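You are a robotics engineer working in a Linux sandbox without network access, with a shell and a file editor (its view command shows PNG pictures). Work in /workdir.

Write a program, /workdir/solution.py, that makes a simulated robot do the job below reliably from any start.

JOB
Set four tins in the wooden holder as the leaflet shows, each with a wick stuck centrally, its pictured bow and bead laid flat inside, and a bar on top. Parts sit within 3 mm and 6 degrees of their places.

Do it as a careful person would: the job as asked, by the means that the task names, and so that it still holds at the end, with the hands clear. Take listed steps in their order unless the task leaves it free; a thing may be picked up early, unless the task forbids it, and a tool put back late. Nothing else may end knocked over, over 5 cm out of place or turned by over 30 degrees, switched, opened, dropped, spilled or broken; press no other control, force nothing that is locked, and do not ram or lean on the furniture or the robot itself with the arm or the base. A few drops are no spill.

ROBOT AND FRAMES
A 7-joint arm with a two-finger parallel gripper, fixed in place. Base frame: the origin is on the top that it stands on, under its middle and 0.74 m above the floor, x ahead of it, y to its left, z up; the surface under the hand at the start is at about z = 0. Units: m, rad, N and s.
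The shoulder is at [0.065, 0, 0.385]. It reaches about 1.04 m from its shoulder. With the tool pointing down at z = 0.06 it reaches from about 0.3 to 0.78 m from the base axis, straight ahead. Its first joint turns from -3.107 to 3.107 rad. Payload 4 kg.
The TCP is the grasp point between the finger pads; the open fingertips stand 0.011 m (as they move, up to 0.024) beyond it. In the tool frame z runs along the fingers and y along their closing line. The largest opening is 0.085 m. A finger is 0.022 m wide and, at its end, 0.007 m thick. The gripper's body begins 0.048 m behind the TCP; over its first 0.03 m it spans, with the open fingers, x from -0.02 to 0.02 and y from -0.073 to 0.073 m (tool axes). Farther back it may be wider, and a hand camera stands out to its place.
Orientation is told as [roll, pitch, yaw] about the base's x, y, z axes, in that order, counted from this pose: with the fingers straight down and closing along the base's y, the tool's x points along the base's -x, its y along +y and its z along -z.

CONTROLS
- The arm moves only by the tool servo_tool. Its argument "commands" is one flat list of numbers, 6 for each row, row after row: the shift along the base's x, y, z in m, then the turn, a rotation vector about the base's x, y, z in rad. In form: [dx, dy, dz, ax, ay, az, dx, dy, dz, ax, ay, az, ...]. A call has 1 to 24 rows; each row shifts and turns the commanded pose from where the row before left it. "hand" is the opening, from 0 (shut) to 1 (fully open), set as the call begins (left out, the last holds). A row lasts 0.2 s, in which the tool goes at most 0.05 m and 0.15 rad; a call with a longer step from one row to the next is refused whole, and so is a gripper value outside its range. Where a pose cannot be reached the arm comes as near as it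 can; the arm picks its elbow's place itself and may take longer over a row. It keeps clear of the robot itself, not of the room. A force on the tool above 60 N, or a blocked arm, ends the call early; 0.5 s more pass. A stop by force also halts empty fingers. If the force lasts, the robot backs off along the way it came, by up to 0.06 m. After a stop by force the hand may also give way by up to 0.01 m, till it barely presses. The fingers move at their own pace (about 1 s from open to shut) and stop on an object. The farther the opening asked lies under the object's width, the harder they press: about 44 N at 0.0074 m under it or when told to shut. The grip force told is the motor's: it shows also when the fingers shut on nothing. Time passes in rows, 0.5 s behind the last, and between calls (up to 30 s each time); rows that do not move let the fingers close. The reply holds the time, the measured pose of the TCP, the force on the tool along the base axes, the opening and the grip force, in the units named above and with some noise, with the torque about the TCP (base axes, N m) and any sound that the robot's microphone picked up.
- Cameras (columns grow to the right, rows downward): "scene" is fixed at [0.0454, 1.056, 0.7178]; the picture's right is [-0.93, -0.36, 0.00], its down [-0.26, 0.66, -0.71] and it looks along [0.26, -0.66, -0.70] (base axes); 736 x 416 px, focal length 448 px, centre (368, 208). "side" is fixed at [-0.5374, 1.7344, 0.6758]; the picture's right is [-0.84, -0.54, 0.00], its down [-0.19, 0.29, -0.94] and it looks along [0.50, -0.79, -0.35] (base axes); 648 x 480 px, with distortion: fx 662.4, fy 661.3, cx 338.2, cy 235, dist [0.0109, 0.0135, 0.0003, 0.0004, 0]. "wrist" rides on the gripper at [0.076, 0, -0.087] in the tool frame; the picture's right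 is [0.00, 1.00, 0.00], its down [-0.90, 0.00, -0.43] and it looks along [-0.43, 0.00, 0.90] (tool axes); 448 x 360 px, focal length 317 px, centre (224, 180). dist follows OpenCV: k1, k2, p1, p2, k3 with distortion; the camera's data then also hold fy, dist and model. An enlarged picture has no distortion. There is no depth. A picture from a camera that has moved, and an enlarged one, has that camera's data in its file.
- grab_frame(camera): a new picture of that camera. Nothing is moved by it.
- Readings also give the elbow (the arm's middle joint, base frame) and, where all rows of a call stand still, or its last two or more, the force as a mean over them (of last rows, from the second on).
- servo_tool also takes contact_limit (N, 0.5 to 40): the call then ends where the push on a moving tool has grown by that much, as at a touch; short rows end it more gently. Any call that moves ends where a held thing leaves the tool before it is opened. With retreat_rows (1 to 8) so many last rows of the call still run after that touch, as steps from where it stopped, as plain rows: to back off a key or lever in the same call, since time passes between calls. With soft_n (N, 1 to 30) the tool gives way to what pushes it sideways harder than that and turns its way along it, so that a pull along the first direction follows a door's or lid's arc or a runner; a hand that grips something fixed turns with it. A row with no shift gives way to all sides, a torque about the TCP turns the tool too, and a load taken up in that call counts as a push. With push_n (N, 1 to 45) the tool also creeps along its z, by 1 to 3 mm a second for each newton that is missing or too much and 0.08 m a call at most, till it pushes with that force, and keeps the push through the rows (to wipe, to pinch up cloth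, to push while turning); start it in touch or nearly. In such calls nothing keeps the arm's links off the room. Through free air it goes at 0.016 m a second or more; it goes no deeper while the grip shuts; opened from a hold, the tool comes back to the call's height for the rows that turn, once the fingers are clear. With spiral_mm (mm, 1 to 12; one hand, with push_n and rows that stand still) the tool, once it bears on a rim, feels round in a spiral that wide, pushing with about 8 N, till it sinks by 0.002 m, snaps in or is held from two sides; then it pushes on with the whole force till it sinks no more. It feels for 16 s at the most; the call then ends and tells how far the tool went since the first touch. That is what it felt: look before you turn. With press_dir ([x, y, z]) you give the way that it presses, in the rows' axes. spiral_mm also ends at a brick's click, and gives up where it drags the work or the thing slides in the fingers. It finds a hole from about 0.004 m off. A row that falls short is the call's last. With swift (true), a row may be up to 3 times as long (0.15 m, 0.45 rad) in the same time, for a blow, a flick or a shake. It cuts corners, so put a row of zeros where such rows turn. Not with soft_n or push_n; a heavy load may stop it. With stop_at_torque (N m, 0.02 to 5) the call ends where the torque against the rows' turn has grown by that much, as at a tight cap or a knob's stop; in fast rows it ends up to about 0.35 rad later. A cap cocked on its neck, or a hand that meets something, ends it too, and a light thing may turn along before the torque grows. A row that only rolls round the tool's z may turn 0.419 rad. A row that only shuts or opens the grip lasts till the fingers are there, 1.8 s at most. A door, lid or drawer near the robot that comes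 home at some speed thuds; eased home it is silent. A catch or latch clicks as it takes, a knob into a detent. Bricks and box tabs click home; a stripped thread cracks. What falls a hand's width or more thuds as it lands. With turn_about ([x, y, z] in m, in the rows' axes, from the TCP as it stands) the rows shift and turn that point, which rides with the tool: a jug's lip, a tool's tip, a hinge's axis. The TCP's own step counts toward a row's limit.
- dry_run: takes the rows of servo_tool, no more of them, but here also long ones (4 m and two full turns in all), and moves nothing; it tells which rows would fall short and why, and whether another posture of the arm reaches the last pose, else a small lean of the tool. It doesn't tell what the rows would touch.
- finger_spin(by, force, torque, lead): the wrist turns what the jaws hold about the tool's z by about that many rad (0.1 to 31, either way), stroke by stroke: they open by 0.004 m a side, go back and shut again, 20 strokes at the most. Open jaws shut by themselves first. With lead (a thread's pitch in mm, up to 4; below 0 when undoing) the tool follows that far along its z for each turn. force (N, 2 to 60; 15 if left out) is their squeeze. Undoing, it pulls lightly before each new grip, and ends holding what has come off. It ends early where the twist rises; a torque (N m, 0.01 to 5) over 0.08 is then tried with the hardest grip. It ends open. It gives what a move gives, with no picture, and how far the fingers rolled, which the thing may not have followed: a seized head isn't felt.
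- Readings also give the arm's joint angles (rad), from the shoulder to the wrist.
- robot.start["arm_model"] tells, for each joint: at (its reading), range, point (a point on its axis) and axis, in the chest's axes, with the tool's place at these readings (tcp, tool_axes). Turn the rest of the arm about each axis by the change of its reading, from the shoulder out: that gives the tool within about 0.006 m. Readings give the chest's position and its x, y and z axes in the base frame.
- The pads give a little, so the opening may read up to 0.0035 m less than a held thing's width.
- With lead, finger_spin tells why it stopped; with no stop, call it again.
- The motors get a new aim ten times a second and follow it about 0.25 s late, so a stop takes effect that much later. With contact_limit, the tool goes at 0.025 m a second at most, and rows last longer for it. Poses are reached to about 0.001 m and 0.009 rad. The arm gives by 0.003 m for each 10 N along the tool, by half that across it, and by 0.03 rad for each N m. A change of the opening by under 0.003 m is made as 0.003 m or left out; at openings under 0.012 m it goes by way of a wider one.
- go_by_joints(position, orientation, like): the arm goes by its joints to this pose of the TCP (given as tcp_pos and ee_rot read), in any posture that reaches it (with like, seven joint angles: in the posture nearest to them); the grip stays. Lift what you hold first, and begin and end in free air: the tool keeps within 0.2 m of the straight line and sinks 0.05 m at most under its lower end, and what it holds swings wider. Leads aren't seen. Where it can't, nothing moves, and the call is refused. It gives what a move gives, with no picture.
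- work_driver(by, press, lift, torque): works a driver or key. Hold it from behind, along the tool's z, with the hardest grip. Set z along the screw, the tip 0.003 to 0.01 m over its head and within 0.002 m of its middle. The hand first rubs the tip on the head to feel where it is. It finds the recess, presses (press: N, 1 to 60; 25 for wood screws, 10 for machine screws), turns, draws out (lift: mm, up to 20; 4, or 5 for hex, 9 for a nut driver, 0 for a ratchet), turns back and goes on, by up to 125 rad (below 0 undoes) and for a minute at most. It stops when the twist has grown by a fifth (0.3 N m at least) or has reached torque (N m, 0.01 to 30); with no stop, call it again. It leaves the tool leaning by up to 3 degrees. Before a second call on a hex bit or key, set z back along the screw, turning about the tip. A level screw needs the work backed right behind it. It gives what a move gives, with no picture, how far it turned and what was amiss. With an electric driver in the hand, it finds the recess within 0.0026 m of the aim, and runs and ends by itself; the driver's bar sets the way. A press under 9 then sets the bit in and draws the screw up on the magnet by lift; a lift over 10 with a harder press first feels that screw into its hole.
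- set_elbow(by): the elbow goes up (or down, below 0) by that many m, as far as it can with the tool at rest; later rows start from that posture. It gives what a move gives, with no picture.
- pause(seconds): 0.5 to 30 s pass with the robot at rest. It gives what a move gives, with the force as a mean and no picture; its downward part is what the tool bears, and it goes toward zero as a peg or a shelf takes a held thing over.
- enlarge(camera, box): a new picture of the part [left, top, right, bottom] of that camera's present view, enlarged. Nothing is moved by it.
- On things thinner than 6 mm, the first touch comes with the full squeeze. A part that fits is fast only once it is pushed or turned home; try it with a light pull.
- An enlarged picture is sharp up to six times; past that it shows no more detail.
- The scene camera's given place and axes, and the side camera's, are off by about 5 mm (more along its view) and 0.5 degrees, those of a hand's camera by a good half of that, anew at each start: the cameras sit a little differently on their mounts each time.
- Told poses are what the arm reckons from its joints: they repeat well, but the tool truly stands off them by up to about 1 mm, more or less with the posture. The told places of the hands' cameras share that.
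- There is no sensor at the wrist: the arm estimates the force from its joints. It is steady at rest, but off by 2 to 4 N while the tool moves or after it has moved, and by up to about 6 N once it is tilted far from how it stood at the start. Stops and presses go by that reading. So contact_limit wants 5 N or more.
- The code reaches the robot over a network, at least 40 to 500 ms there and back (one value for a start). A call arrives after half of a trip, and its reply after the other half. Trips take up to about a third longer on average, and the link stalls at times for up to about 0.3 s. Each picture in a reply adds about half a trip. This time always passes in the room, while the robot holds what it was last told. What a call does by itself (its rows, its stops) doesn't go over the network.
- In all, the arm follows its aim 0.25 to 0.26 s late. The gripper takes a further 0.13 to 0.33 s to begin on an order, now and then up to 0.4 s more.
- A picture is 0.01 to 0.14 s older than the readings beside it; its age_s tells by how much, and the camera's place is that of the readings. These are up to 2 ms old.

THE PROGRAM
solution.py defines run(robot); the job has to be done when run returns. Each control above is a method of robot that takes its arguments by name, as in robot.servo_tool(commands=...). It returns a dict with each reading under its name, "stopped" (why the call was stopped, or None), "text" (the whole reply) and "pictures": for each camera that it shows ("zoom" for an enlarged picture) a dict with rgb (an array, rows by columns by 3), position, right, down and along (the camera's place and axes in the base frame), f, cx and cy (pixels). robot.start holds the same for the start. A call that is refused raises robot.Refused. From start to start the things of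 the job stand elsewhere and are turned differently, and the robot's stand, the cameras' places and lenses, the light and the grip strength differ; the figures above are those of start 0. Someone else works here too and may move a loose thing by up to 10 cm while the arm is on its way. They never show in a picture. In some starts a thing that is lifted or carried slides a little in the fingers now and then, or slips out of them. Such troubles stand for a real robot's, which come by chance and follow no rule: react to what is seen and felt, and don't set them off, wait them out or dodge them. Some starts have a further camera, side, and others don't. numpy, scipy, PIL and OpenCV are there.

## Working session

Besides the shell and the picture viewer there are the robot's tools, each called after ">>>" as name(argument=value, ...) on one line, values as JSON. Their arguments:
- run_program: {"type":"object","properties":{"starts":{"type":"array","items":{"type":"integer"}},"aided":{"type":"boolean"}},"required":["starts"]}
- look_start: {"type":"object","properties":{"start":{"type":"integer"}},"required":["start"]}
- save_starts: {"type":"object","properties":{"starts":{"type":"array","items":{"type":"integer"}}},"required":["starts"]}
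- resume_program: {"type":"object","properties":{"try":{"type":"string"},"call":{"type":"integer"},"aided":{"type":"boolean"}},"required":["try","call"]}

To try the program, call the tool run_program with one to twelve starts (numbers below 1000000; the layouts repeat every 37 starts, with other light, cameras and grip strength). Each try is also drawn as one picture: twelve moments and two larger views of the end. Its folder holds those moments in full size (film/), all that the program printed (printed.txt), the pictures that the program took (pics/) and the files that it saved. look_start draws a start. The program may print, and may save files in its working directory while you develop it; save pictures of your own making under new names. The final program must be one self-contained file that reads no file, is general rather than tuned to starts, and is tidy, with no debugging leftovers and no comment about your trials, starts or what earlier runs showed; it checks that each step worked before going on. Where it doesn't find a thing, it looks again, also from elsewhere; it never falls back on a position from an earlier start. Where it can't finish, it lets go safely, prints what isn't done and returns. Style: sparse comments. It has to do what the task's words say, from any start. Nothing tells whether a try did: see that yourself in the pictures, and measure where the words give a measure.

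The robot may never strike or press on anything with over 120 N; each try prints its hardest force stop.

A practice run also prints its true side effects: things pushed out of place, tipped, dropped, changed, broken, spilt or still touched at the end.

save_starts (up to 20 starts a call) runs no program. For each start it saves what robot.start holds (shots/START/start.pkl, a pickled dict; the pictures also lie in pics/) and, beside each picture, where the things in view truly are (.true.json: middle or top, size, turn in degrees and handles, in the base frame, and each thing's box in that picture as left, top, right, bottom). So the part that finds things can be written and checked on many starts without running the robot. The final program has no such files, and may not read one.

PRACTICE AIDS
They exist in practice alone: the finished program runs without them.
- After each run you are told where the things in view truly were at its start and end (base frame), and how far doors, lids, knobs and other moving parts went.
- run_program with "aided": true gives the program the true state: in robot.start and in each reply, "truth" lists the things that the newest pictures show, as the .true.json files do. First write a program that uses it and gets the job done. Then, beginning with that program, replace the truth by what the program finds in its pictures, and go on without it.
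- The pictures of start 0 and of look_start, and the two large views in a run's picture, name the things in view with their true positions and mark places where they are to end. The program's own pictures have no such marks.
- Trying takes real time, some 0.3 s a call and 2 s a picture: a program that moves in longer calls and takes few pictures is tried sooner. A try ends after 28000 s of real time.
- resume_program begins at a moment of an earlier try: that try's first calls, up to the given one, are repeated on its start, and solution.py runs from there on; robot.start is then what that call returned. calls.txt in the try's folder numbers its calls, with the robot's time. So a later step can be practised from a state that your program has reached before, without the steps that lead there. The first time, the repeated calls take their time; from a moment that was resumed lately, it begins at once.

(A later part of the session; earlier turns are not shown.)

>>> run_program(starts=[2,3,5,6,8,10])

```text
start 2: the program ran to its end; ended at 4096 s after 2473 calls; force stops 0; side effects: none; picture: runs/070_start2/film.png
truly, at the start (base frame, m): unwicked tin middle [0.422, 0.375, 0.013], turned 77.0 degrees; tabbed wick middle [0.578, -0.079, 0.027], turned 75.0 degrees; puffy black bow middle [0.423, -0.003, 0.008], turned -125.0 degrees; large yellow bead middle [0.361, -0.006, 0.011], turned -135.0 degrees; wick bar middle [0.72, 0.2, 0.006], turned -70.0 degrees; unwicked tin middle [0.398, 0.268, 0.013], turned -130.0 degrees; tabbed wick middle [0.399, -0.202, 0.027], turned 80.0 degrees; puffy red bow middle [0.364, 0.056, 0.008], turned -150.0 degrees; large green bead middle [0.42, -0.065, 0.011], turned -135.0 degrees; wick bar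 middle [0.757, 0.31, 0.006], turned -50.0 degrees; unwicked tin middle [0.333, 0.181, 0.013], turned 45.0 degrees; tabbed wick middle [0.311, -0.115, 0.027], turned 52.0 degrees; puffy blue bow middle [0.453, -0.033, 0.008], turned -135.0 degrees; large pink bead middle [0.331, 0.024, 0.011], turned -135.0 degrees; wick bar middle [0.502, 0.302, 0.006], turned 0.0 degrees; unwicked tin middle [0.677, 0.081, 0.013], turned -135.0 degrees
truly, at the end (base frame, m): unwicked tin middle [0.518, 0.179, 0.019], turned 48.0 degrees; tabbed wick middle [0.521, 0.055, 0.035], turned 109.0 degrees; wick bar middle [0.522, 0.054, 0.035], turned 46.0 degrees; unwicked tin middle [0.522, 0.054, 0.019], turned -176.0 degrees; tabbed wick middle [0.517, 0.18, 0.035], turned 157.0 degrees; puffy red bow middle [0.531, 0.045, 0.013], turned -135.0 degrees; wick bar middle [0.364, 0.214, 0.006], turned -150.0 degrees; unwicked tin middle [0.583, 0.114, 0.019], turned 67.0 degrees; tabbed wick middle [0.456, 0.119, 0.035], turned 123.0 degrees; large pink bead middle [0.508, 0.189, 0.016], turned 170.0 degrees; wick bar middle [0.517, 0.181, 0.035], turned 45.0 degrees; unwicked tin middle [0.457, 0.118, 0.019], turned -121.0 degrees; tabbed wick middle [0.582, 0.114, 0.036], turned -28.0 degrees; puffy purple bow middle [0.465, 0.109, 0.013], turned -136.0 degrees; large orange bead middle [0.447, 0.128, 0.016], turned -114.0 degrees; wick bar middle [0.582, 0.115, 0.035], turned -134.0 degrees
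bead 2: something is in the way of a bead
Stopping: bead 4 does not come right
Not done: bead 4, bar 4
real 1619

start 3: the program ran to its end; ended at 1510 s after 1134 calls; force stops 0; side effects: none; picture: runs/070_start3/film.png
truly, at the start (base frame, m): unwicked tin middle [0.12, 0.551, 0.013], turned -132.0 degrees; tabbed wick middle [0.37, 0.138, 0.027], turned 128.0 degrees; puffy black bow middle [0.292, 0.302, 0.008], turned -86.0 degrees; large yellow bead middle [0.245, 0.261, 0.011], turned -96.0 degrees; wick bar middle [0.38, 0.756, 0.006], turned -162.0 degrees; unwicked tin middle [0.225, 0.766, 0.013], turned 167.0 degrees; tabbed wick middle [0.174, 0.402, 0.027], turned 73.0 degrees; puffy red bow middle [0.209, 0.31, 0.008], turned -111.0 degrees; large green bead middle [0.329, 0.252, 0.011], turned -96.0 degrees; wick bar middle [0.405, 0.669, 0.006], turned -27.0 degrees; unwicked tin middle [0.305, 0.59, 0.013], turned 101.0 degrees; tabbed wick middle [0.148, 0.476, 0.027], turned -62.0 degrees; puffy blue bow middle [0.334, 0.298, 0.008], turned -96.0 degrees; large pink bead middle [0.204, 0.265, 0.011], turned -96.0 degrees; wick bar middle [0.448, 0.555, 0.006], turned -121.0 degrees; unwicked tin middle [0.108, 0.66, 0.013], turned 0.0 degrees
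truly, at the end (base frame, m): unwicked tin middle [0.332, 0.493, 0.019], turned -162.0 degrees; tabbed wick middle [0.238, 0.407, 0.035], turned -165.0 degrees; puffy black bow middle [0.344, 0.493, 0.013], turned -91.0 degrees; large yellow bead middle [0.318, 0.493, 0.016], turned -154.0 degrees; wick bar middle [0.238, 0.408, 0.035], turned -90.0 degrees; unwicked tin middle [0.24, 0.407, 0.019], turned 157.0 degrees; tabbed wick middle [0.33, 0.494, 0.035], turned 86.0 degrees; puffy red bow middle [0.344, 0.407, 0.013], turned -89.0 degrees; large green bead middle [0.318, 0.407, 0.016], turned -150.0 degrees; wick bar middle [0.33, 0.408, 0.035], turned 91.0 degrees; unwicked tin middle [0.332, 0.407, 0.019], turned 101.0 degrees; tabbed wick middle [0.33, 0.408, 0.035], turned -49.0 degrees; puffy blue bow middle [0.251, 0.493, 0.013], turned -89.0 degrees; large pink bead middle [0.225, 0.493, 0.016], turned -169.0 degrees; wick bar middle [0.238, 0.494, 0.035], turned -90.0 degrees; unwicked tin middle [0.239, 0.493, 0.019], turned -17.0 degrees
All four tins are ready.
real 746

start 5: the program ran to its end; ended at 1638 s after 1155 calls; force stops 0; side effects: none; picture: runs/070_start5/film.png
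truly, at the start (base frame, m): unwicked tin middle [0.151, 0.612, 0.013], turned 170.0 degrees; tabbed wick middle [0.115, 0.343, 0.027], turned 168.0 degrees; puffy black bow middle [0.251, 0.297, 0.008], turned -80.0 degrees; large yellow bead middle [0.209, 0.251, 0.011], turned -90.0 degrees; wick bar middle [0.438, 0.747, 0.006], turned 74.0 degrees; unwicked tin middle [0.137, 0.772, 0.013], turned 146.0 degrees; tabbed wick middle [0.401, 0.3, 0.027], turned -107.0 degrees; puffy red bow middle [0.167, 0.297, 0.008], turned -105.0 degrees; large green bead middle [0.293, 0.251, 0.011], turned -90.0 degrees; wick bar middle [0.375, 0.463, 0.006], turned -29.0 degrees; unwicked tin middle [0.266, 0.701, 0.013], turned 91.0 degrees; tabbed wick middle [0.064, 0.284, 0.027], turned 19.0 degrees; puffy blue bow middle [0.293, 0.297, 0.008], turned -90.0 degrees; large pink bead middle [0.167, 0.251, 0.011], turned -90.0 degrees; wick bar middle [0.316, 0.797, 0.006], turned 42.0 degrees; unwicked tin middle [0.366, 0.628, 0.013], turned 19.0 degrees
truly, at the end (base frame, m): unwicked tin middle [0.282, 0.493, 0.019], turned 155.0 degrees; tabbed wick middle [0.28, 0.493, 0.035], turned -175.0 degrees; puffy black bow middle [0.294, 0.493, 0.013], turned -90.0 degrees; large yellow bead middle [0.268, 0.493, 0.016], turned -145.0 degrees; wick bar middle [0.28, 0.406, 0.035], turned 90.0 degrees; unwicked tin middle [0.19, 0.407, 0.019], turned 53.0 degrees; tabbed wick middle [0.28, 0.406, 0.035], turned -72.0 degrees; puffy red bow middle [0.294, 0.406, 0.013], turned -90.0 degrees; large green bead middle [0.268, 0.407, 0.016], turned -142.0 degrees; wick bar middle [0.28, 0.491, 0.035], turned -90.0 degrees; unwicked tin middle [0.282, 0.407, 0.019],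 turned 78.0 degrees; tabbed wick middle [0.188, 0.407, 0.035], turned 19.0 degrees; puffy blue bow middle [0.201, 0.494, 0.013], turned -88.0 degrees; large pink bead middle [0.175, 0.494, 0.016], turned -179.0 degrees; wick bar middle [0.188, 0.407, 0.035], turned 90.0 degrees; unwicked tin middle [0.19, 0.493, 0.019], turned 33.0 degrees
tin 4: the arm was stopped: stopped in row 6: the held thing left the tool; the commanded pose is now the measured one
All four tins are ready.
real 799

start 6: the program ran to its end; ended at 2054 s after 1390 calls; force stops 0; side effects: none; picture: runs/070_start6/film.png
truly, at the start (base frame, m): unwicked tin middle [0.367, 0.733, 0.013], turned 130.0 degrees; tabbed wick middle [0.465, 0.313, 0.027], turned -176.0 degrees; puffy black bow middle [0.296, 0.311, 0.008], turned -78.0 degrees; large yellow bead middle [0.255, 0.263, 0.011], turned -88.0 degrees; wick bar middle [0.101, 0.755, 0.006], turned 87.0 degrees; unwicked tin middle [0.407, 0.589, 0.013], turned -81.0 degrees; tabbed wick middle [0.421, 0.411, 0.027], turned 43.0 degrees; puffy red bow middle [0.212, 0.308, 0.008], turned -103.0 degrees; large green bead middle [0.339, 0.266, 0.011], turned -88.0 degrees; wick bar middle [0.33, 0.603, 0.006], turned 92.0 degrees; unwicked tin middle [0.227, 0.606, 0.013], turned 84.0 degrees; tabbed wick middle [0.208, 0.146, 0.027], turned 101.0 degrees; puffy blue bow middle [0.338, 0.312, 0.008], turned -88.0 degrees; large pink bead middle [0.213, 0.262, 0.011], turned -88.0 degrees; wick bar middle [0.529, 0.745, 0.006], turned 67.0 degrees; unwicked tin middle [0.063, 0.462, 0.013], turned 115.0 degrees
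truly, at the end (base frame, m): unwicked tin middle [0.239, 0.406, 0.019], turned 132.0 degrees; tabbed wick middle [0.33, 0.494, 0.035], turned -155.0 degrees; puffy black bow middle [0.344, 0.493, 0.013], turned -91.0 degrees; large yellow bead middle [0.317, 0.494, 0.016], turned -143.0 degrees; wick bar middle [0.33, 0.407, 0.035], turned 90.0 degrees; unwicked tin middle [0.331, 0.407, 0.019], turned -70.0 degrees; tabbed wick middle [0.237, 0.493, 0.035], turned 82.0 degrees; puffy red bow middle [0.344, 0.407, 0.013], turned -90.0 degrees; large green bead middle [0.318, 0.406, 0.016], turned -106.0 degrees; wick bar middle [0.33, 0.494, 0.035], turned 91.0 degrees; unwicked tin middle [0.331, 0.493, 0.019], turned 74.0 degrees; tabbed wick middle [0.33, 0.407, 0.035], turned 155.0 degrees; puffy blue bow middle [0.251, 0.493, 0.013], turned -91.0 degrees; large pink bead middle [0.225, 0.493, 0.016], turned -152.0 degrees; wick bar middle [0.238, 0.407, 0.035], turned -90.0 degrees; unwicked tin middle [0.239, 0.493, 0.019], turned 95.0 degrees
tin 2: the grip on a tin failed
All four tins are ready.
real 953

start 8: the program ran to its end; ended at 1403 s after 1005 calls; force stops 0; side effects: none; picture: runs/070_start8/film.png
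truly, at the start (base frame, m): unwicked tin middle [0.254, 0.603, 0.013], turned -131.0 degrees; tabbed wick middle [0.392, 0.157, 0.027], turned -174.0 degrees; puffy black bow middle [0.301, 0.297, 0.008], turned -80.0 degrees; large yellow bead middle [0.259, 0.251, 0.011], turned -90.0 degrees; wick bar middle [0.348, 0.697, 0.006], turned 59.0 degrees; unwicked tin middle [0.11, 0.715, 0.013], turned -75.0 degrees; tabbed wick middle [0.392, 0.201, 0.027], turned -155.0 degrees; puffy red bow middle [0.217, 0.297, 0.008], turned -105.0 degrees; large green bead middle [0.343, 0.251, 0.011], turned -90.0 degrees; wick bar middle [0.444, 0.787, 0.006], turned -129.0 degrees; unwicked tin middle [0.119, 0.549, 0.013], turned 149.0 degrees; tabbed wick middle [0.161, 0.442, 0.027], turned 16.0 degrees; puffy blue bow middle [0.343, 0.297, 0.008], turned -90.0 degrees; large pink bead middle [0.217, 0.251, 0.011], turned -90.0 degrees; wick bar middle [0.358, 0.611, 0.006], turned -147.0 degrees; unwicked tin middle [0.263, 0.75, 0.013], turned 60.0 degrees
truly, at the end (base frame, m): unwicked tin middle [0.24, 0.494, 0.019], turned -131.0 degrees; tabbed wick middle [0.331, 0.408, 0.035], turned -114.0 degrees; puffy black bow middle [0.343, 0.494, 0.013], turned -90.0 degrees; large yellow bead middle [0.317, 0.492, 0.016], turned -145.0 degrees; wick bar middle [0.33, 0.407, 0.035], turned 90.0 degrees; unwicked tin middle [0.331, 0.492, 0.019], turned -110.0 degrees; tabbed wick middle [0.329, 0.494, 0.035], turned -104.0 degrees; puffy red bow middle [0.344, 0.407, 0.013], turned -89.0 degrees; large green bead middle [0.318, 0.408, 0.016], turned -116.0 degrees; wick bar middle [0.238, 0.407, 0.035], turned -90.0 degrees; unwicked tin middle [0.332, 0.408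, 0.019], turned 119.0 degrees; tabbed wick middle [0.238, 0.494, 0.035], turned 23.0 degrees; puffy blue bow middle [0.252, 0.494, 0.013], turned -90.0 degrees; large pink bead middle [0.226, 0.494, 0.016], turned -146.0 degrees; wick bar middle [0.33, 0.494, 0.035], turned -89.0 degrees; unwicked tin middle [0.24, 0.408, 0.019], turned 46.0 degrees
bar 3: the arm was stopped: stopped in row 3: the held thing left the tool; the commanded pose is now the measured one
All four tins are ready.
real 707

start 10: the program ran to its end; ended at 2929 s after 2078 calls; force stops 0; side effects: none; picture: runs/070_start10/film.png
truly, at the start (base frame, m): unwicked tin middle [0.251, 0.614, 0.013], turned -44.0 degrees; tabbed wick middle [0.349, 0.382, 0.027], turned 28.0 degrees; puffy black bow middle [0.251, 0.297, 0.008], turned -80.0 degrees; large yellow bead middle [0.209, 0.251, 0.011], turned -90.0 degrees; wick bar middle [0.384, 0.724, 0.006], turned -51.0 degrees; unwicked tin middle [-0.011, 0.599, 0.013], turned -161.0 degrees; tabbed wick middle [0.366, 0.26, 0.027], turned 114.0 degrees; puffy red bow middle [0.167, 0.297, 0.008], turned -105.0 degrees; large green bead middle [0.293, 0.251, 0.011], turned -90.0 degrees; wick bar middle [0.402, 0.482, 0.006], turned -105.0 degrees; unwicked tin middle [0.059, 0.398, 0.013], turned 29.0 degrees; tabbed wick middle [0.362, 0.194, 0.027], turned 32.0 degrees; puffy blue bow middle [0.293, 0.297, 0.008], turned -90.0 degrees; large pink bead middle [0.167, 0.251, 0.011], turned -90.0 degrees; wick bar middle [0.154, 0.619, 0.006], turned -100.0 degrees; unwicked tin middle [0.19, 0.732, 0.013], turned -125.0 degrees
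truly, at the end (base frame, m): unwicked tin middle [0.281, 0.493, 0.019], turned -61.0 degrees; tabbed wick middle [0.28, 0.406, 0.035], turned 63.0 degrees; puffy black bow middle [0.293, 0.494, 0.013], turned -92.0 degrees; large yellow bead middle [0.267, 0.493, 0.016], turned -146.0 degrees; wick bar middle [0.188, 0.408, 0.035], turned -90.0 degrees; unwicked tin middle [0.282, 0.406, 0.019], turned 157.0 degrees; tabbed wick middle [0.28, 0.494, 0.035], turned 158.0 degrees; puffy red bow middle [0.294, 0.407, 0.013], turned -91.0 degrees; large green bead middle [0.268, 0.406, 0.016], turned -143.0 degrees; wick bar middle [0.28, 0.494, 0.035], turned -90.0 degrees; unwicked tin middle [0.189, 0.493, 0.019], turned 11.0 degrees; tabbed wick middle [0.188, 0.494, 0.035], turned 116.0 degrees; puffy blue bow middle [0.202, 0.493, 0.013], turned -91.0 degrees; large pink bead middle [0.176, 0.493, 0.016], turned 171.0 degrees; wick bar middle [0.188, 0.494, 0.035], turned -90.0 degrees; unwicked tin middle [0.19, 0.407, 0.019], turned -125.0 degrees
wick 3: the wick has slid in the fingers
wick 4: the arm was stopped: stopped in row 12: the held thing left the tool; the commanded pose is now the measured one
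bar 2: the arm was stopped: stopped in row 3: the held thing left the tool; the commanded pose is now the measured one
bar 2: the arm was stopped: stopped in row 2: the held thing left the tool; the commanded pose is now the measured one
bar 4: the arm was stopped: stopped in row 3: the held thing left the tool; the commanded pose is now the measured one
All four tins are ready.
real 1338
```

```bash
cd /workdir; ls; wc -l src/*.py; ./lg 070 2 200 | head -150
```

```text
an1.py
an2.py
base.py
build.sh
e0.npy
ed.py
exp
last
lg
lib.py
mk4.sh
pics
res.sh
runs
shots
solution.py
src
src_031
src_bak_042
src_bak_065
start0
t_b.py
t_bore.py
t_bore2.py
t_tin.py
t_tin2.py
t_w.py
tools.py
tr
vv.py
   109 src/a_head.py
   226 src/b_hand.py
   180 src/c_view.py
   509 src/d_find.py
   189 src/e_world.py
   132 src/f_grips.py
   836 src/g_job.py
     9 src/z_run.py
  2190 total
95s mount [-2.33 1.78 -2.59 0.57 -1.02 3.66 -0.31] [520.46 116.13 0. ] 314.9842051593219
148s mount [-2.42 0.62 -2.92 -2.14 -1.15 3.36 0.01] [520.36 116.23 0. ] 314.98636722607864
148s STOCK 162 
148s PLAN 0 tin [-252.19 113.65 0. ] yaw 45.0 sc 0.92 cost 0.0 DTrue RFalse lean [ 0. -0. 0.] twist -0.02 w 0.072
175s look #0 tin [-252.82 113.99 0. ] yaw 45.0 sc 1.00 d [-0.63 0.33] 0.0 
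179s feel [ -0.45 -0.28 -20.29] False z 33.9 F [-0.5 -1.7 4.1]
185s took gap 0.0581 8.9 q [ 0.5 1. -0.4 1.6 0.6 0.7 -0.5]
188s look #1 tin [-45.93 43.15 25.7 ] yaw 15.2 sc 1.00 d [0.39 0.66] 0.0 
193s feel [ -0.56 0.24 -13. ] True z 40.2 F [ 1. -0.2 3.7]
202s INSPECT #3 0 | tin [-0.02 -0.51] 0.0 m0.17 s1.00
202s PLAN 1 tin [-178.48 -87.34 0. ] yaw 45.0 sc 0.93 cost 0.0 DTrue RFalse lean [ 0. -0. 0.] twist -0.06 w 0.072
208s look #4 tin [-178.9 -87.07 0. ] yaw 45.0 sc 1.00 d [-0.42 0.27] 0.0 
215s feel [ -0.39 -0.29 -19.59] False z 34.3 F [-0.3 -1. 4. ]
223s took gap 0.0575 9.7 q [ 0.5 0.7 -0.1 2.3 0.6 0.2 -0.7]
227s look #5 tin [46.74 43.34 26. ] yaw 29.9 sc 1.00 d [0.74 0.78] 0.0 
232s feel [ -0.06 0.18 -13. ] True z 39.8 F [1.1 0.9 2.4]
241s INSPECT #7 1 | tin [-0.56 0.15] 0.0 m0.19 s1.00
241s PLAN 2 tin [-193.69 19.99 0. ] yaw 45.0 sc 0.91 cost 0.0 DTrue RFalse lean [ 0. -0. 0.] twist 0.12 w 0.072
247s look #8 tin [-194.11 20.39 0. ] yaw 45.0 sc 1.00 d [-0.42 0.4 ] 0.0 
254s feel [ -0.34 0.13 -19.49] False z 33.8 F [-0.6 -1.2 2.2]
259s took gap 0.0575 9.4 q [ 0.4 0.9 -0.3 1.9 0.6 0.5 -0.4]
263s look #9 tin [ 46.63 -43.15 26.1 ] yaw -0.1 sc 1.00 d [ 0.7 -0.02] 0.0 
269s feel [ -0.34 -0.45 -13.2 ] True z 40.1 F [-0.5 -0.5 3.4]
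278s INSPECT #11 2 | tin [-0.42 -0.38] 0.0 m0.19 s1.00
278s PLAN 3 tin [135.94 85.28 0. ] yaw 45.0 sc 0.92 cost 0.0 DTrue RFalse lean [ 0. -0. 0.] twist -0.13 w 0.072
285s look #12 tin [135.53 85.94 0. ] yaw 45.0 sc 1.00 d [-0.42 0.66] 0.0 
292s feel [ 0.05 -0.17 -20.09] False z 33.3 F [ 0.3 -1.6 0.5]
299s took gap 0.0568 7.5 q [ 0. 1.1 -0.2 1.1 0.3 0.9 -0.3]
302s look #13 tin [-45.35 -42.36 26.1 ] yaw 60.2 sc 1.00 d [ 0.6 -0.07] 0.0 
308s feel [ 0.09 0.01 -13.3 ] False z 39.4 F [2.8 0.8 5.7]
316s INSPECT #15 3 | tin [-0.42 -0.13] 0.0 m0.15 s0.99
316s PLAN 0 wick [ 139.57 -310.92 0. ] yaw 45.0 ax [0. 0.01 1. ] sc 0.93 cost 0.0 DTrue RFalse lean [ 0. -0. 0.] twist 0.01 w 0.018
324s look #16 wick [ 139.73 -310.9 0. ] yaw 45.0 ax [-0. 0. 1.] sc 0.94 d [0.16 0.02] 0.0 
329s feel [ 0.06 -0.29 -26.45] False z 56.4 F [1.1 1.3 3.3]
335s took gap 0.0024 28.1 q [-0.7 0.7 -0.2 2. 0.4 0.4 -0.4]
342s look #17 tin [-46.3 43.13 6. ] yaw 45.0 sc 1.00 d [-0.29 0.64] 0.0 
342s look #18 wick [-48.66 44.37 43.01] yaw 120.3 ax [-0. 0. 1.] sc 0.96 d [-1.1 0.54] 0.0 
348s glide left 0.0
351s feel [-0. -0. -9.] True z 64.6 F [ 1.6 -0.4 3.4]
351s look #19 tin [-46.24 43.96 6. ] yaw 45.0 sc 1.00 d [0.06 0.84] 0.0 
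351s look #20 wick [-47.57 43.74 8. ] yaw 120.3 ax [-0. 0. 1.] sc 0.87 d [-0.86 0.73] 0.0 
358s glide left -0.52
361s feel [-0. -0. -9.] True z 64.5 F [-0.7 -2.1 2.5]
361s look #21 tin [-46.85 44.93 6. ] yaw 45.0 sc 1.00 d [-0.61 0.97] 0.0 
361s look #22 wick [-48.31 44.58 8. ] yaw 120.3 ax [-0. 0. 1.] sc 0.87 d [-0.96 1.07] 0.0 
371s lifts True
381s INSPECT #25 0 | tin [-0.39 0.58] 0.0 m0.23 s1.00 | wick [-1.85 0.35] 0.0 m0.63 s1.00
381s PLAN 1 wick [ 141.45 -135.89 0. ] yaw 45.0 ax [0. 0.01 1. ] sc 0.93 cost 0.0 DTrue RFalse lean [ 0. -0. 0.] twist -0.09 w 0.018
388s look #26 wick [ 141.7 -136.01 0. ] yaw 45.0 ax [0. 0. 1.] sc 0.94 d [ 0.25 -0.12] 0.0 
394s feel [ 0.34 -0.58 -25.95] False z 56.3 F [0.8 0.6 1.4]
399s took gap 0.0024 27.7 q [-0.1 0.8 0. 1.8 -0.1 0.6 -0. ]
403s look #27 tin [45.3 43.74 6. ] yaw 45.0 sc 1.00 d [-0.14 0.59] 0.0 
403s look #28 wick [42.78 44.28 42.81] yaw 104.7 ax [-0. 0.01 1. ] sc 0.96 d [-0.63 0.99] 0.0 
409s glide left -0.44
412s feel [-0. -0. -9.] True z 64.4 F [ 1.2 -0.5 4.4]
412s look #29 tin [45.66 44.3 6. ] yaw 45.0 sc 1.00 d [0.36 0.56] 0.0 
412s look #30 wick [43.87 43.53 8. ] yaw 104.7 ax [-0. 0.01 1. ] sc 0.86 d [-0.1 0.53] 0.0 
422s lifts True
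432s INSPECT #33 1 | tin [-0.34 0.23] 0.0 m0.14 s1.00 | wick [-2.84 -0.09] 0.0 m0.95 s1.00
432s PLAN 2 wick [179.43 -96.89 0. ] yaw 45.0 ax [-0.01 0.01 1. ] sc 0.91 cost 0.0 DTrue RFalse lean [ 0. -0. 0.] twist 0.41 w 0.018
439s look #34 wick [179.27 -96.7 0.01] yaw 45.0 ax [ 0. -0. 1.] sc 0.94 d [-0.15 0.19] 0.0 
444s feel [ -0.18 0.38 -26.25] False z 56.3 F [-0.3 1.7 3. ]
450s took gap 0.0024 28.2 q [-0.2 0.9 -0.1 1.6 0.2 0.7 0.3]
453s look #35 tin [ 45.97 -43.44 6. ] yaw 45.0 sc 1.00 d [ 0.4 -0.06] 0.0 
453s look #36 wick [ 42.64 -42.33 42.42] yaw 75.2 ax [0. 0. 1.] sc 0.96 d [-0.72 0.6 ] 0.0 
460s glide left -0.26
463s feel [-0. -0. -9.] True z 64.7 F [ 0.9 -1. 4.4]
463s look #37 tin [ 45.48 -42.15 6. ] yaw 45.0 sc 1.00 d [-0.5 1.29] 0.0 
463s look #38 wick [ 43.85 -43.35 8. ] yaw 75.0 ax [0. 0. 1.] sc 0.86 d [-1.21 0.99] 0.0 
470s glide left 0.03
473s feel [-0. -0. -9.] True z 64.9 F [-0.3 0.2 2.3]
473s look #39 tin [ 46.46 -41.82 6. ] yaw 45.0 sc 1.00 d [0.98 0.33] 0.0 
473s look #40 wick [ 44.19 -42.15 8. ] yaw 75.0 ax [0. 0. 1.] sc 0.88 d [-0.86 0.63] 0.0 
481s glide left -0.11
484s feel [-0. -0. -9.] True z 64.6 F [0.2 1. 3. ]
484s look #41 tin [ 46.29 -41.55 6. ] yaw 45.0 sc 1.00 d [-0.17 0.27] 0.0 
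484s look #42 wick [ 44.92 -41.45 8. ] yaw 75.2 ax [0. 0. 1.] sc 0.85 d [-1.2 0.84] 0.0 
494s lifts True
504s INSPECT #45 2 | tin [ 0.36 -0.18] 0.0 m0.13 s1.00 | wick [-1.04 -0.09] 0.0 m0.47 s1.00
504s PLAN 3 wick [ 15.42 -311.08 0. ] yaw 45.0 ax [-0. 0. 1.] sc 0.97 cost 0.0 DTrue RFalse lean [ 0. -0. 0.] twist -0.1 w 0.018
512s look #46 wick [ 15.57 -311.08 0. ] yaw 45.0 ax [0. 0. 1.] sc 0.94 d [0.15 0.01] 0.0 
517s feel [ 0.04 0.1 -25.95] False z 56.3 F [1.7 0.5 3.3]
523s took gap 0.0024 27.4 q [-0.4 0.6 -0. 2.4 0.1 0.1 -0.2]
527s look #47 tin [-46.53 -42.57 6. ] yaw 45.0 sc 1.00 d [-0.11 0.56] 0.0 
527s look #48 wick [-48.38 -42.43 43.11] yaw 120.3 ax [0. 0. 1.] sc 0.96 d [0.21 0.68] 0.0 
533s glide left 0.09
536s feel [-0. -0. -9.] True z 65.1 F [-0.9 0.6 0.6]
536s look #49 tin [-46.68 -42.26 6. ] yaw 45.0 sc 1.00 d [-0.15 0.31] 0.0 
536s look #50 wick [-48.38 -42.16 8. ] yaw 120.3 ax [0. 0. 1.] sc 0.85 d [-0.35 0.53] 0.0 
546s lifts True
556s INSPECT #53 3 | tin [ 0.01 -0.33] 0.0 m0.11 s1.00 | wick [-1.68 0.12] 0.0 m0.58 s0.79
556s PLAN 0 bow [ 57.32 -152.81 4. ] yaw -0.1 sc 0.86 cost 0.0 DTrue RFalse lean [ 0. -0. 0.] twist -0.72 w 0.032
564s look #54 bow [ 57.53 -152.79 4. ] yaw -0.0 sc 0.93 d [0.22 0.02] 0.1 
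569s feel [ 0.41 0.19 -13.59] False z 30.6 F [-0.7 -1.2 3.6]
575s took gap 0.0228 18.8 q [-0.1 0.8 0. 2.1 -0. 0.3 -0.7]
579s look #55 tin [-46.14 43.85 6. ] yaw 45.0 sc 1.00 d [0.25 0.27] 0.0 
579s look #56 bow [-33.79 42.95 72.01] yaw 0.1 sc 0.85 d [ 0.41 -0.04] 0.1 
586s feel [ 0.06 0.52 -17.81] False z 43.7 F [0.5 0. 1.1]
599s INSPECT #58 0 | tin [0.42 0.64] 0.0 m0.26 s1.00 | wick [-1.08 0.25] 0.0 m0.52 s1.00 | bow [10.18 1.3 ] 0.1 m0.67 s0.94
612s feel [-0. -0. -8.] True z 41.8 F [0.9 1.7 2.5]
615s glide left 0.08
622s INSPECT #60 0 | tin [0.66 0.07] 0.0 m0.22 s1.00 | wick [-0.86 -0.33] 0.0 m0.52 s1.00 | bow [11.77 0.51] 0.6 m0.93 s0.93
634s feel [-0. -0. -8.] True z 41.7 F [-3. -1.2 4. ]
639s glide left -0.01
646s INSPECT #62 0 | tin [ 0.67 -0.38] 0.0 m0.26 s1.00 | wick [-0.84 -0.46] 0.0 m0.50 s1.00 | bow [11.96 -0.84] 1.0 m1.01 s0.93
662s feel [-0. -0. -8.] True z 40.9 F [-1.7 -1.4 2.6]
666s glide left -0.69
673s INSPECT #64 0 | tin [ 0.55 -0.5 ] 0.0 m0.25 s1.00 | wick [-0.95 -0.88] 0.0 m0.52 s1.00 | bow [12.29 -1.1 ] 0.8 m1.13 s0.93
685s feel [-0. -0. -8.] True z 41.1 F [0.2 0.6 2.5]
689s glide left -0.23
696s INSPECT #66 0 | tin [ 0.55 -0.42] 0.0 m0.23 s1.00 | wick [-1.56 -0.18] 0.0 m0.71 s1.00 | bow [12.2 0.4] 0.9 m1.05 s0.93
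708s feel [-0. -0. -8.] True z 41.1 F [0.4 1.2 2.8]
713s glide left -0.35
720s INSPECT #68 0 | tin [-0.01 -0.69] 0.0 m0.23 s1.00 | wick [-1.81 -0.29] 0.0 m0.61 s0.97 | bow [11.65 -0.05] 1.0 m0.91 s0.93
720s PLAN 1 bow [ 15.69 -153.1 4. ] yaw 9.8 sc 0.82 cost 0.0 DTrue RFalse lean [ 0. -0. 0.] twist -0.62 w 0.032
727s look #69 bow [ 15.34 -152.8 4. ] yaw 10.1 sc 0.95 d [-0.34 0.29] 0.3 
732s feel [ -0.24 0.11 -14.39] False z 29.4 F [ 0.4 -3.5 3.3]
741s took gap 0.0228 18.7 q [-0.1 0.8 -0.1 2.2 0.3 0.2 -0.9]
744s look #70 tin [45.98 43.4 6. ] yaw 45.0 sc 1.00 d [0.32 0.17] 0.0 
744s look #71 bow [57.04 44.12 71.3 ] yaw 0.4 sc 0.76 d [ 0.67 -0.04] 0.1 
750s feel [ 0.08 0.32 -17.9 ] False z 44.1 F [-0.9 -1.2 2.6]
763s INSPECT #73 1 | tin [-0.48 0.04] 0.0 m0.16 s1.00 | wick [-3.13 -0.34] 0.0 m1.05 s1.00 | bow [9.57 0.02] -0.1 m0.49 s0.96
777s feel [-0. -0. -8.] True z 40.9 F [1.6 0.6 1.9]
784s glide left -0.72
792s INSPECT #75 1 | tin [-0.05 0.43] 0.0 m0.14 s1.00 | wick [-1.18 0.4 ] 0.0 m0.42 s0.80 | bow [11.73 -0.77] 0.5 m1.00 s0.95
806s feel [-0. -0. -8.] True z 41.1 F [-1.4 0.2 4.1]
811s glide left -0.44
819s INSPECT #77 1 | tin [0.01 0.45] 0.0 m0.15 s1.00 | wick [-0.53 0.94] 0.0 m0.36 s0.76 | bow [11.27 0.02] 0.6 m0.78 s0.96
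834s feel [-0. -0. -8.] True z 40.8 F [-0.8 -0.8 1.5]
837s glide left 0.05
845s INSPECT #79 1 | tin [0.01 0.51] 0.0 m0.17 s1.00 | wick [-0.36 0.47] 0.0 m0.20 s0.80 | bow [11.6 0.34] 0.8 m0.87 s0.95
845s PLAN 2 bow [ -68.71 -152.92 4. ] yaw -15.3 sc 0.83 cost 0.0 DTrue RFalse lean [ 0. -0. 0.] twist -1.26 w 0.032
853s look #80 bow [ -68.54 -153.34 4. ] yaw -15.1 sc 0.91 d [ 0.17 -0.41] 0.2 
857s feel [ 0.37 -0.29 -14.29] False z 29.7 F [-1.7 0.8 4.5]
864s took gap 0.0228 18.9 q [ 0.2 0.7 -0. 2.3 0.1 0.1 -1.4]
868s look #81 tin [ 46.75 -43.11 6. ] yaw 45.0 sc 1.00 d [0.4 0.07] 0.0 
868s look #82 bow [ 57.96 -43.42 72.08] yaw -0.2 sc 0.79 d [ 0.16 -1.26] 0.1 
878s feel [ -0.46 0.27 -18.48] True z 43.1 F [-0.8 2. 5.3]
890s INSPECT #84 2 | tin [ 0.52 -0.43] 0.0 m0.22 s1.00 | wick [-0.8 -0.37] 0.0 m0.44 s1.00 | bow [10.14 -0.63] -0.2 m0.55 s0.89
906s feel [-0. -0. -8.] True z 41.8 F [-1.9 0.4 5.2]
910s glide left 0.1
919s INSPECT #86 2 | tin [ 0.68 -0.04] 0.0 m0.23 s1.00 | wick [-0.64 0.05] 0.0 m0.44 s1.00 | bow [11.18 -0.16] 1.2 m0.75 s0.91
932s feel [-0. -0. -8.] True z 42.0 F [-1.4 -0.5 5.5]
938s glide left -0.64
945s INSPECT #88 2 | tin [0.62 0.07] 0.0 m0.21 s1.00 | wick [-0.7 0.2] 0.0 m0.44 s1.00 | bow [13.02 0.2 ] 0.9 m1.30 s0.91
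958s feel [-0. -0. -8.] True z 40.8 F [-0.5 0.2 3.1]
963s glide left -0.16
970s INSPECT #90 2 | tin [ 0.08 -0.51] 0.0 m0.17 s1.00 | wick [-1.23 -0.43] 0.0 m0.44 s1.00 | bow [11.77 -1.03] 0.7 m0.98 s0.90
983s feel [-0. -0. -8.] True z 40.8 F [-0.2 1.2 2.7]
986s glide left -0.06
```

```bash
cd /workdir; cat src/a_head.py src/b_hand.py
```

```text
"""Sets four candle tins in their holder, each with a wick, a bow, a bead and a bar."""
import itertools
from collections import Counter
from dataclasses import dataclass, field, replace
from functools import cached_property

import cv2
import numpy as np
from scipy import ndimage
from scipy.optimize import least_squares, minimize
from scipy.spatial import cKDTree
from scipy.spatial.transform import Rotation

UP = np.array([0.0, 0.0, 1.0])

# Sizes in metres. The holder's x runs from a label to its pocket, its y along the bars.
HOLDER_LOW, HOLDER_HIGH, HOLDER_TOP = np.array([-0.099, -0.0885]), np.array([0.0885, 0.0885]), 0.014
POCKETS = np.array([[-0.046, 0.043], [0.046, 0.043], [0.046, -0.043], [-0.046, -0.043]])
POCKET_R, POCKET_FLOOR = 0.026, 0.006
LABELS, LABEL_HALF = POCKETS + [-0.041, 0.0], np.array([0.0076, 0.024])
DISCS, SYMBOLS = LABELS + [0.0, -0.0134], LABELS + [0.0, 0.0091]
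TIN_R, TIN_FOOT_R, TIN_H, TIN_FLOOR, FLOOR_R = 0.029, 0.023, 0.026, 0.002, 0.0221
WICK_H, TAB_R, STEM_R = 0.054, 0.0075, 0.00115
BAR_HALF, BAR_H = np.array([0.038, 0.007]), 0.011
BEAD_R, BEAD_MID, BEAD_H, BORE_R = 0.0074, 0.007, 0.014, 0.0009
BOW_HALF, BOW_H = np.array([0.0065, 0.0115]), 0.008


class Trouble(Exception):
    """A step did not work out."""


def unit(angle):
    return np.array([np.cos(angle), np.sin(angle), 0.0])


def normal(v):
    return v / (np.linalg.norm(v, axis=-1, keepdims=True) + 1e-12)


def wrap(angle):
    return (angle + np.pi) % (2 * np.pi) - np.pi


def heading(v):
    return np.arctan2(v[1], v[0])


def turn(rotvec):
    return Rotation.from_rotvec(rotvec).as_matrix()


def at_height(p, z):
    return np.array([p[0], p[1], z])


def apart(a, b):
    return float(np.hypot(a[0] - b[0], a[1] - b[1]))


def ring(radius, z, n=36):
    a = np.arange(n) * 2 * np.pi / n
    return np.column_stack([radius * np.cos(a), radius * np.sin(a), np.full(n, z)])


def corners(low, high):
    return np.array(list(itertools.product(*zip(low, high))), float)


def lattice(low, high, step):
    axes = [np.linspace(a, b, int(np.ceil((b - a) / step)) + 1) for a, b in zip(low, high)]
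    return np.stack(np.meshgrid(*axes), -1).reshape(-1, len(axes))


@dataclass
class Frame:
    """A place and a heading on the bench."""
    origin: np.ndarray
    yaw: float = 0.0

    def out(self, local, z=0.0):
        local = np.asarray(local, float)
        return (at_height(self.origin, z) + local[..., :1] * unit(self.yaw)
                + local[..., 1:2] * unit(self.yaw + np.pi / 2))

    def into(self, points):
        d = np.asarray(points)[..., :2] - self.origin[:2]
        return np.stack([d @ unit(self.yaw)[:2], d @ unit(self.yaw + np.pi / 2)[:2]], -1)


class Grid:
    """A square raster about the origin of a frame; columns follow its x and rows its y."""

    def __init__(self, frame, half, step):
        self.frame, self.step, self.mid = frame, step, int(round(half / step))
        axis = np.arange(-self.mid, self.mid + 1) * step
        self.local = np.stack(np.meshgrid(axis, axis), -1)
        self.shape = self.local.shape[:2]

    def points(self, z):
        return self.frame.out(self.local, z)

    def place(self, col, row, z=0.0):
        return self.frame.out((np.array([col, row]) - self.mid) * self.step, z)

    def cell(self, points):
        return self.frame.into(points) / self.step + self.mid


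# ---------------------------------------------------------------- the hand and the arm

CAMERA_AT, CAMERA_TILT = np.array([0.076, 0.0, -0.0857]), 0.445
CAMERA_AXES = np.array([[0, 1, 0], [-np.cos(CAMERA_TILT), 0, -np.sin(CAMERA_TILT)],
                        [-np.sin(CAMERA_TILT), 0, np.cos(CAMERA_TILT)]])
SHOULDER, WRIST_TO_TCP = np.array([0.06, 0.0, 0.385]), 0.3095
FULL_GAP, PAD_HALF = 0.085, 0.011


@dataclass
class Pose:
    """The TCP and the tool's axes (columns: camera side, closing line, fingers)."""
    p: np.ndarray
    axes: np.ndarray

    def out(self, local):
        return self.p + np.asarray(local) @ self.axes.T

    def into(self, points):
        return (np.asarray(points) - self.p) @ self.axes

    def moved(self, shift):
        return Pose(self.p + shift, self.axes)

    def above(self, z):
        return self.moved(max(0.0, z - self.p[2]) * UP)

    def backed(self, distance):
        return self.moved(-distance * self.axes[:, 2])

    @property
    def wrist(self):
        return self.p - WRIST_TO_TCP * self.axes[:, 2] - SHOULDER

    @property
    def tilt(self):
        axis = np.cross(UP, -self.axes[:, 2])
        return axis / max(np.linalg.norm(axis), 1e-9) * np.arccos(np.clip(-self.axes[2, 2], -1, 1))

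    @property
    def twist(self):
        """How far the camera is turned from pointing away from the robot."""
        return wrap(heading(turn(-self.tilt) @ self.axes[:, 0]) - heading(self.wrist))


def tool_axes(side, lean=0.0, toward=0.0):
    """The camera to the heading `side`, the top of the hand leaning to the heading `toward`."""
    upright = np.column_stack([unit(side), unit(side - np.pi / 2), -UP])
    return turn(lean * np.cross(UP, unit(toward))) @ upright


def tip_reach(gap):
    """How far the fingertips stand beyond the TCP."""
    return np.sqrt(0.0575 ** 2 - (gap / 2 - 0.0055) ** 2) - 0.033


def finger_boxes(gap):
    tip, y = tip_reach(gap), gap / 2
    one = [((-PAD_HALF, y, tip - 0.04), (PAD_HALF, y + 0.0075, tip)),
           ((-0.008, y, tip - 0.03), (0.008, y + 0.0135, tip - 0.008)),
           ((-0.0195, 0.9 * y, tip - 0.06), (0.0195, y + 0.03, tip - 0.032))]
    other = [((low[0], -high[1], low[2]), (high[0], -low[1], high[2])) for low, high in one]
    return one + other


def body_boxes(gap):
    half = 0.058 + 0.18 * gap
    return [((-0.022, -half, -0.085), (0.022, half, -0.045)),
            ((-0.046, -0.046, -0.35), (0.046, 0.046, -0.07)),
            ((0.03, -0.025, -0.125), (0.105, 0.025, -0.068)),
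            ((0.03, -0.047, -0.21), (0.085, 0.047, -0.15)),
            ((-0.075, -0.025, -0.11), (-0.03, 0.025, -0.055))]


def lowest(pose, boxes):
    return min(pose.out(corners(low, high))[:, 2].min() for low, high in boxes)


def camera_pose(target, distance, side, slant):
    """The pose from which the camera looks at a target; with slant 0 it looks straight down."""
    axes = tool_axes(side, CAMERA_TILT + slant, side + np.pi)
    return Pose(target - axes @ (distance * CAMERA_AXES[2] + CAMERA_AT), axes)


def wrist_bend(pose):
    """The fingers' direction along the forearm, below it and beside it, with the elbow up."""
    wrist, upper, fore = pose.wrist, 0.4207, 0.3144
    span, out = np.linalg.norm(wrist), unit(heading(wrist))
    slope = np.arccos(wrist[2] / span) + np.arccos(np.clip((fore ** 2 + span ** 2 - upper ** 2) / (2 * fore * span), -1, 1))
    forearm, beside = np.sin(slope) * out + np.cos(slope) * UP, np.cross(UP, out)
    return np.array([forearm, np.cross(beside, forearm), beside]) @ pose.axes[:, 2]


def within_reach(pose):
    wrist = pose.wrist
    return (np.linalg.norm(wrist) < 0.725 and np.hypot(*wrist[:2]) > 0.252 and abs(pose.twist) < 2.75
            and wrist_bend(pose)[0] > np.cos(1.95))


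def sweep(start, twist, goal, steps=1):
    """Poses from start to goal that go round the robot and spare the last joint its stop, so many to a row."""
    a, b = start.wrist, goal.wrist
    swing = wrap(heading(b) - heading(a))
    size = max(np.linalg.norm(goal.p - start.p) / 0.035, np.linalg.norm(b - a) / 0.04, abs(swing) / 0.1,
               np.hypot(goal.twist - twist + swing, np.linalg.norm(goal.tilt - start.tilt)) / 0.12)
    poses = []
    for s in np.linspace(0, 1, steps * (int(size) + 1) + 1)[1:]:
        bearing = heading(a) + s * swing
        axes = turn(start.tilt + s * (goal.tilt - start.tilt)) @ tool_axes(bearing + twist + s * (goal.twist - twist))
        out = (1 - s) * np.hypot(*a[:2]) + s * np.hypot(*b[:2])
        p = SHOULDER + out * unit(bearing) + WRIST_TO_TCP * axes[:, 2]
        poses.append(Pose(at_height(p, start.p[2] + s * (goal.p[2] - start.p[2])), axes))
    return poses


def line(start, goal, step=0.03):
    spin = Rotation.from_matrix(goal.axes @ start.axes.T).as_rotvec()
    n = int(max(np.linalg.norm(goal.p - start.p) / step, np.linalg.norm(spin) / 0.12)) + 1
    return [Pose(start.p + (goal.p - start.p) * k / n, turn(spin * k / n) @ start.axes) for k in range(1, n + 1)]


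def rows_of(start, poses):
    rows = []
    for a, b in zip([start] + poses, poses):
        for c in line(a, b, 0.048):
            rows.append([*(c.p - a.p), *Rotation.from_matrix(c.axes @ a.axes.T).as_rotvec()])
            a = c
    return rows


class Arm:
    def __init__(self, robot):
        self.robot, self.level = robot, 0.0
        self.note(robot.start)

    def note(self, reply):
        self.reply, self.gap = reply, reply["finger_gap"]
        axes = Rotation.from_euler("xyz", reply["ee_rot"]).as_matrix() @ np.diag([-1.0, 1.0, -1.0])
        self.pose = Pose(np.array(reply["tcp_pos"]) - self.level * UP, axes)
        self.force = np.array(reply["wrist_force"], float)
        return reply["stopped"]

    @property
    def twist(self):
        q = self.reply["joint angles"]
        wound = q[6] + q[4] * np.cos(q[5])
        return wound + wrap(self.pose.twist - wound)

    def send(self, rows, **options):
        """Runs the rows, as far as the arm can follow them; tells why they were stopped, or None."""
        for batch in (np.array(rows[k:k + 24], float) for k in range(0, len(rows), 24)):
            goal = self.pose.p + batch[:, :3].sum(0)
            stopped = self.note(self.robot.servo_tool(commands=batch.ravel().tolist(), **options))
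            if stopped or np.linalg.norm(goal - self.pose.p) > 0.02:
                return stopped
        return None

    def at(self, goal, distance, angle):
        return np.linalg.norm(self.pose.p - goal.p) < distance and np.linalg.norm(self.pose.axes - goal.axes) < 1.41 * angle

    def follow(self, poses, **options):
        return self.send(rows_of(self.pose, poses) + [[0.0] * 6], **options)

    def shift(self, by, step=0.02, **options):
        n = int(np.linalg.norm(by) / step) + 1
        return self.send([[*(np.asarray(by) / n), 0.0, 0.0, 0.0]] * n, **options)

    def rest(self, rows=2):
        return self.send([[0.0] * 6] * rows)

    def open_to(self, gap):
        return self.send([[0.0] * 6], hand=float(np.clip(gap / FULL_GAP, 0, 1)))

    def settle(self, goal):
        """Works off what is left between the TCP and its goal."""
        for _ in range(3):
            miss = goal.p - self.pose.p
            if np.linalg.norm(miss) < 0.0007:
                break
            stopped = self.shift(0.5 * miss)
            if stopped:
                return stopped
        return None

    def glide(self, goal, way):
        """Closes in on a goal along a level way, never turning back: a joint that reverses jumps a little."""
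        for most in (0.0004, 0.002, 0.002, 0.002, 0.002):
            left = (goal.p - self.pose.p) @ way
            stopped = left > 0.00012 and self.shift(min(0.9 * left, most) * way)
            if stopped or left <= 0.00012:
                return stopped
        return None

    @property
    def flipped(self):
        """Whether the forearm has rolled over, so that the wrist's joints are near their stops."""
        return abs(self.reply["joint angles"][4]) > 1.9

    def unflip(self):
        """Rolls the forearm back; the tool swings out a little and returns to its pose."""
        q = self.reply["joint angles"]
        like = [heading(self.pose.wrist), q[1], 0.0, q[3], 0.0, -q[5], wrap(self.twist)]
        try:
            return self.note(self.robot.go_by_joints(position=list(self.reply["tcp_pos"]), orientation=list(self.reply["ee_rot"]),
                                                     like=[float(x) for x in like]))
        except self.robot.Refused:
            return None

    def raise_elbow(self):
        aside = (np.array(self.reply["elbow"]) - SHOULDER) @ unit(heading(self.pose.wrist) + np.pi / 2)
        if abs(aside) > 0.1:
            try:
                self.note(self.robot.set_elbow(by=0.1))
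            except self.robot.Refused:
                pass

    def can_follow(self, poses):
        keep = sorted(set(np.linspace(0, len(poses) - 1, 12).round().astype(int)))
        poses = [self.pose] + [poses[k] for k in keep]
        rows = [[*(b.p - a.p), *Rotation.from_matrix(b.axes @ a.axes.T).as_rotvec()] for a, b in zip(poses, poses[1:])]
        try:
            return "fall short" not in self.robot.dry_run(commands=[float(x) for row in rows for x in row])["text"]
        except self.robot.Refused:
            return False
```

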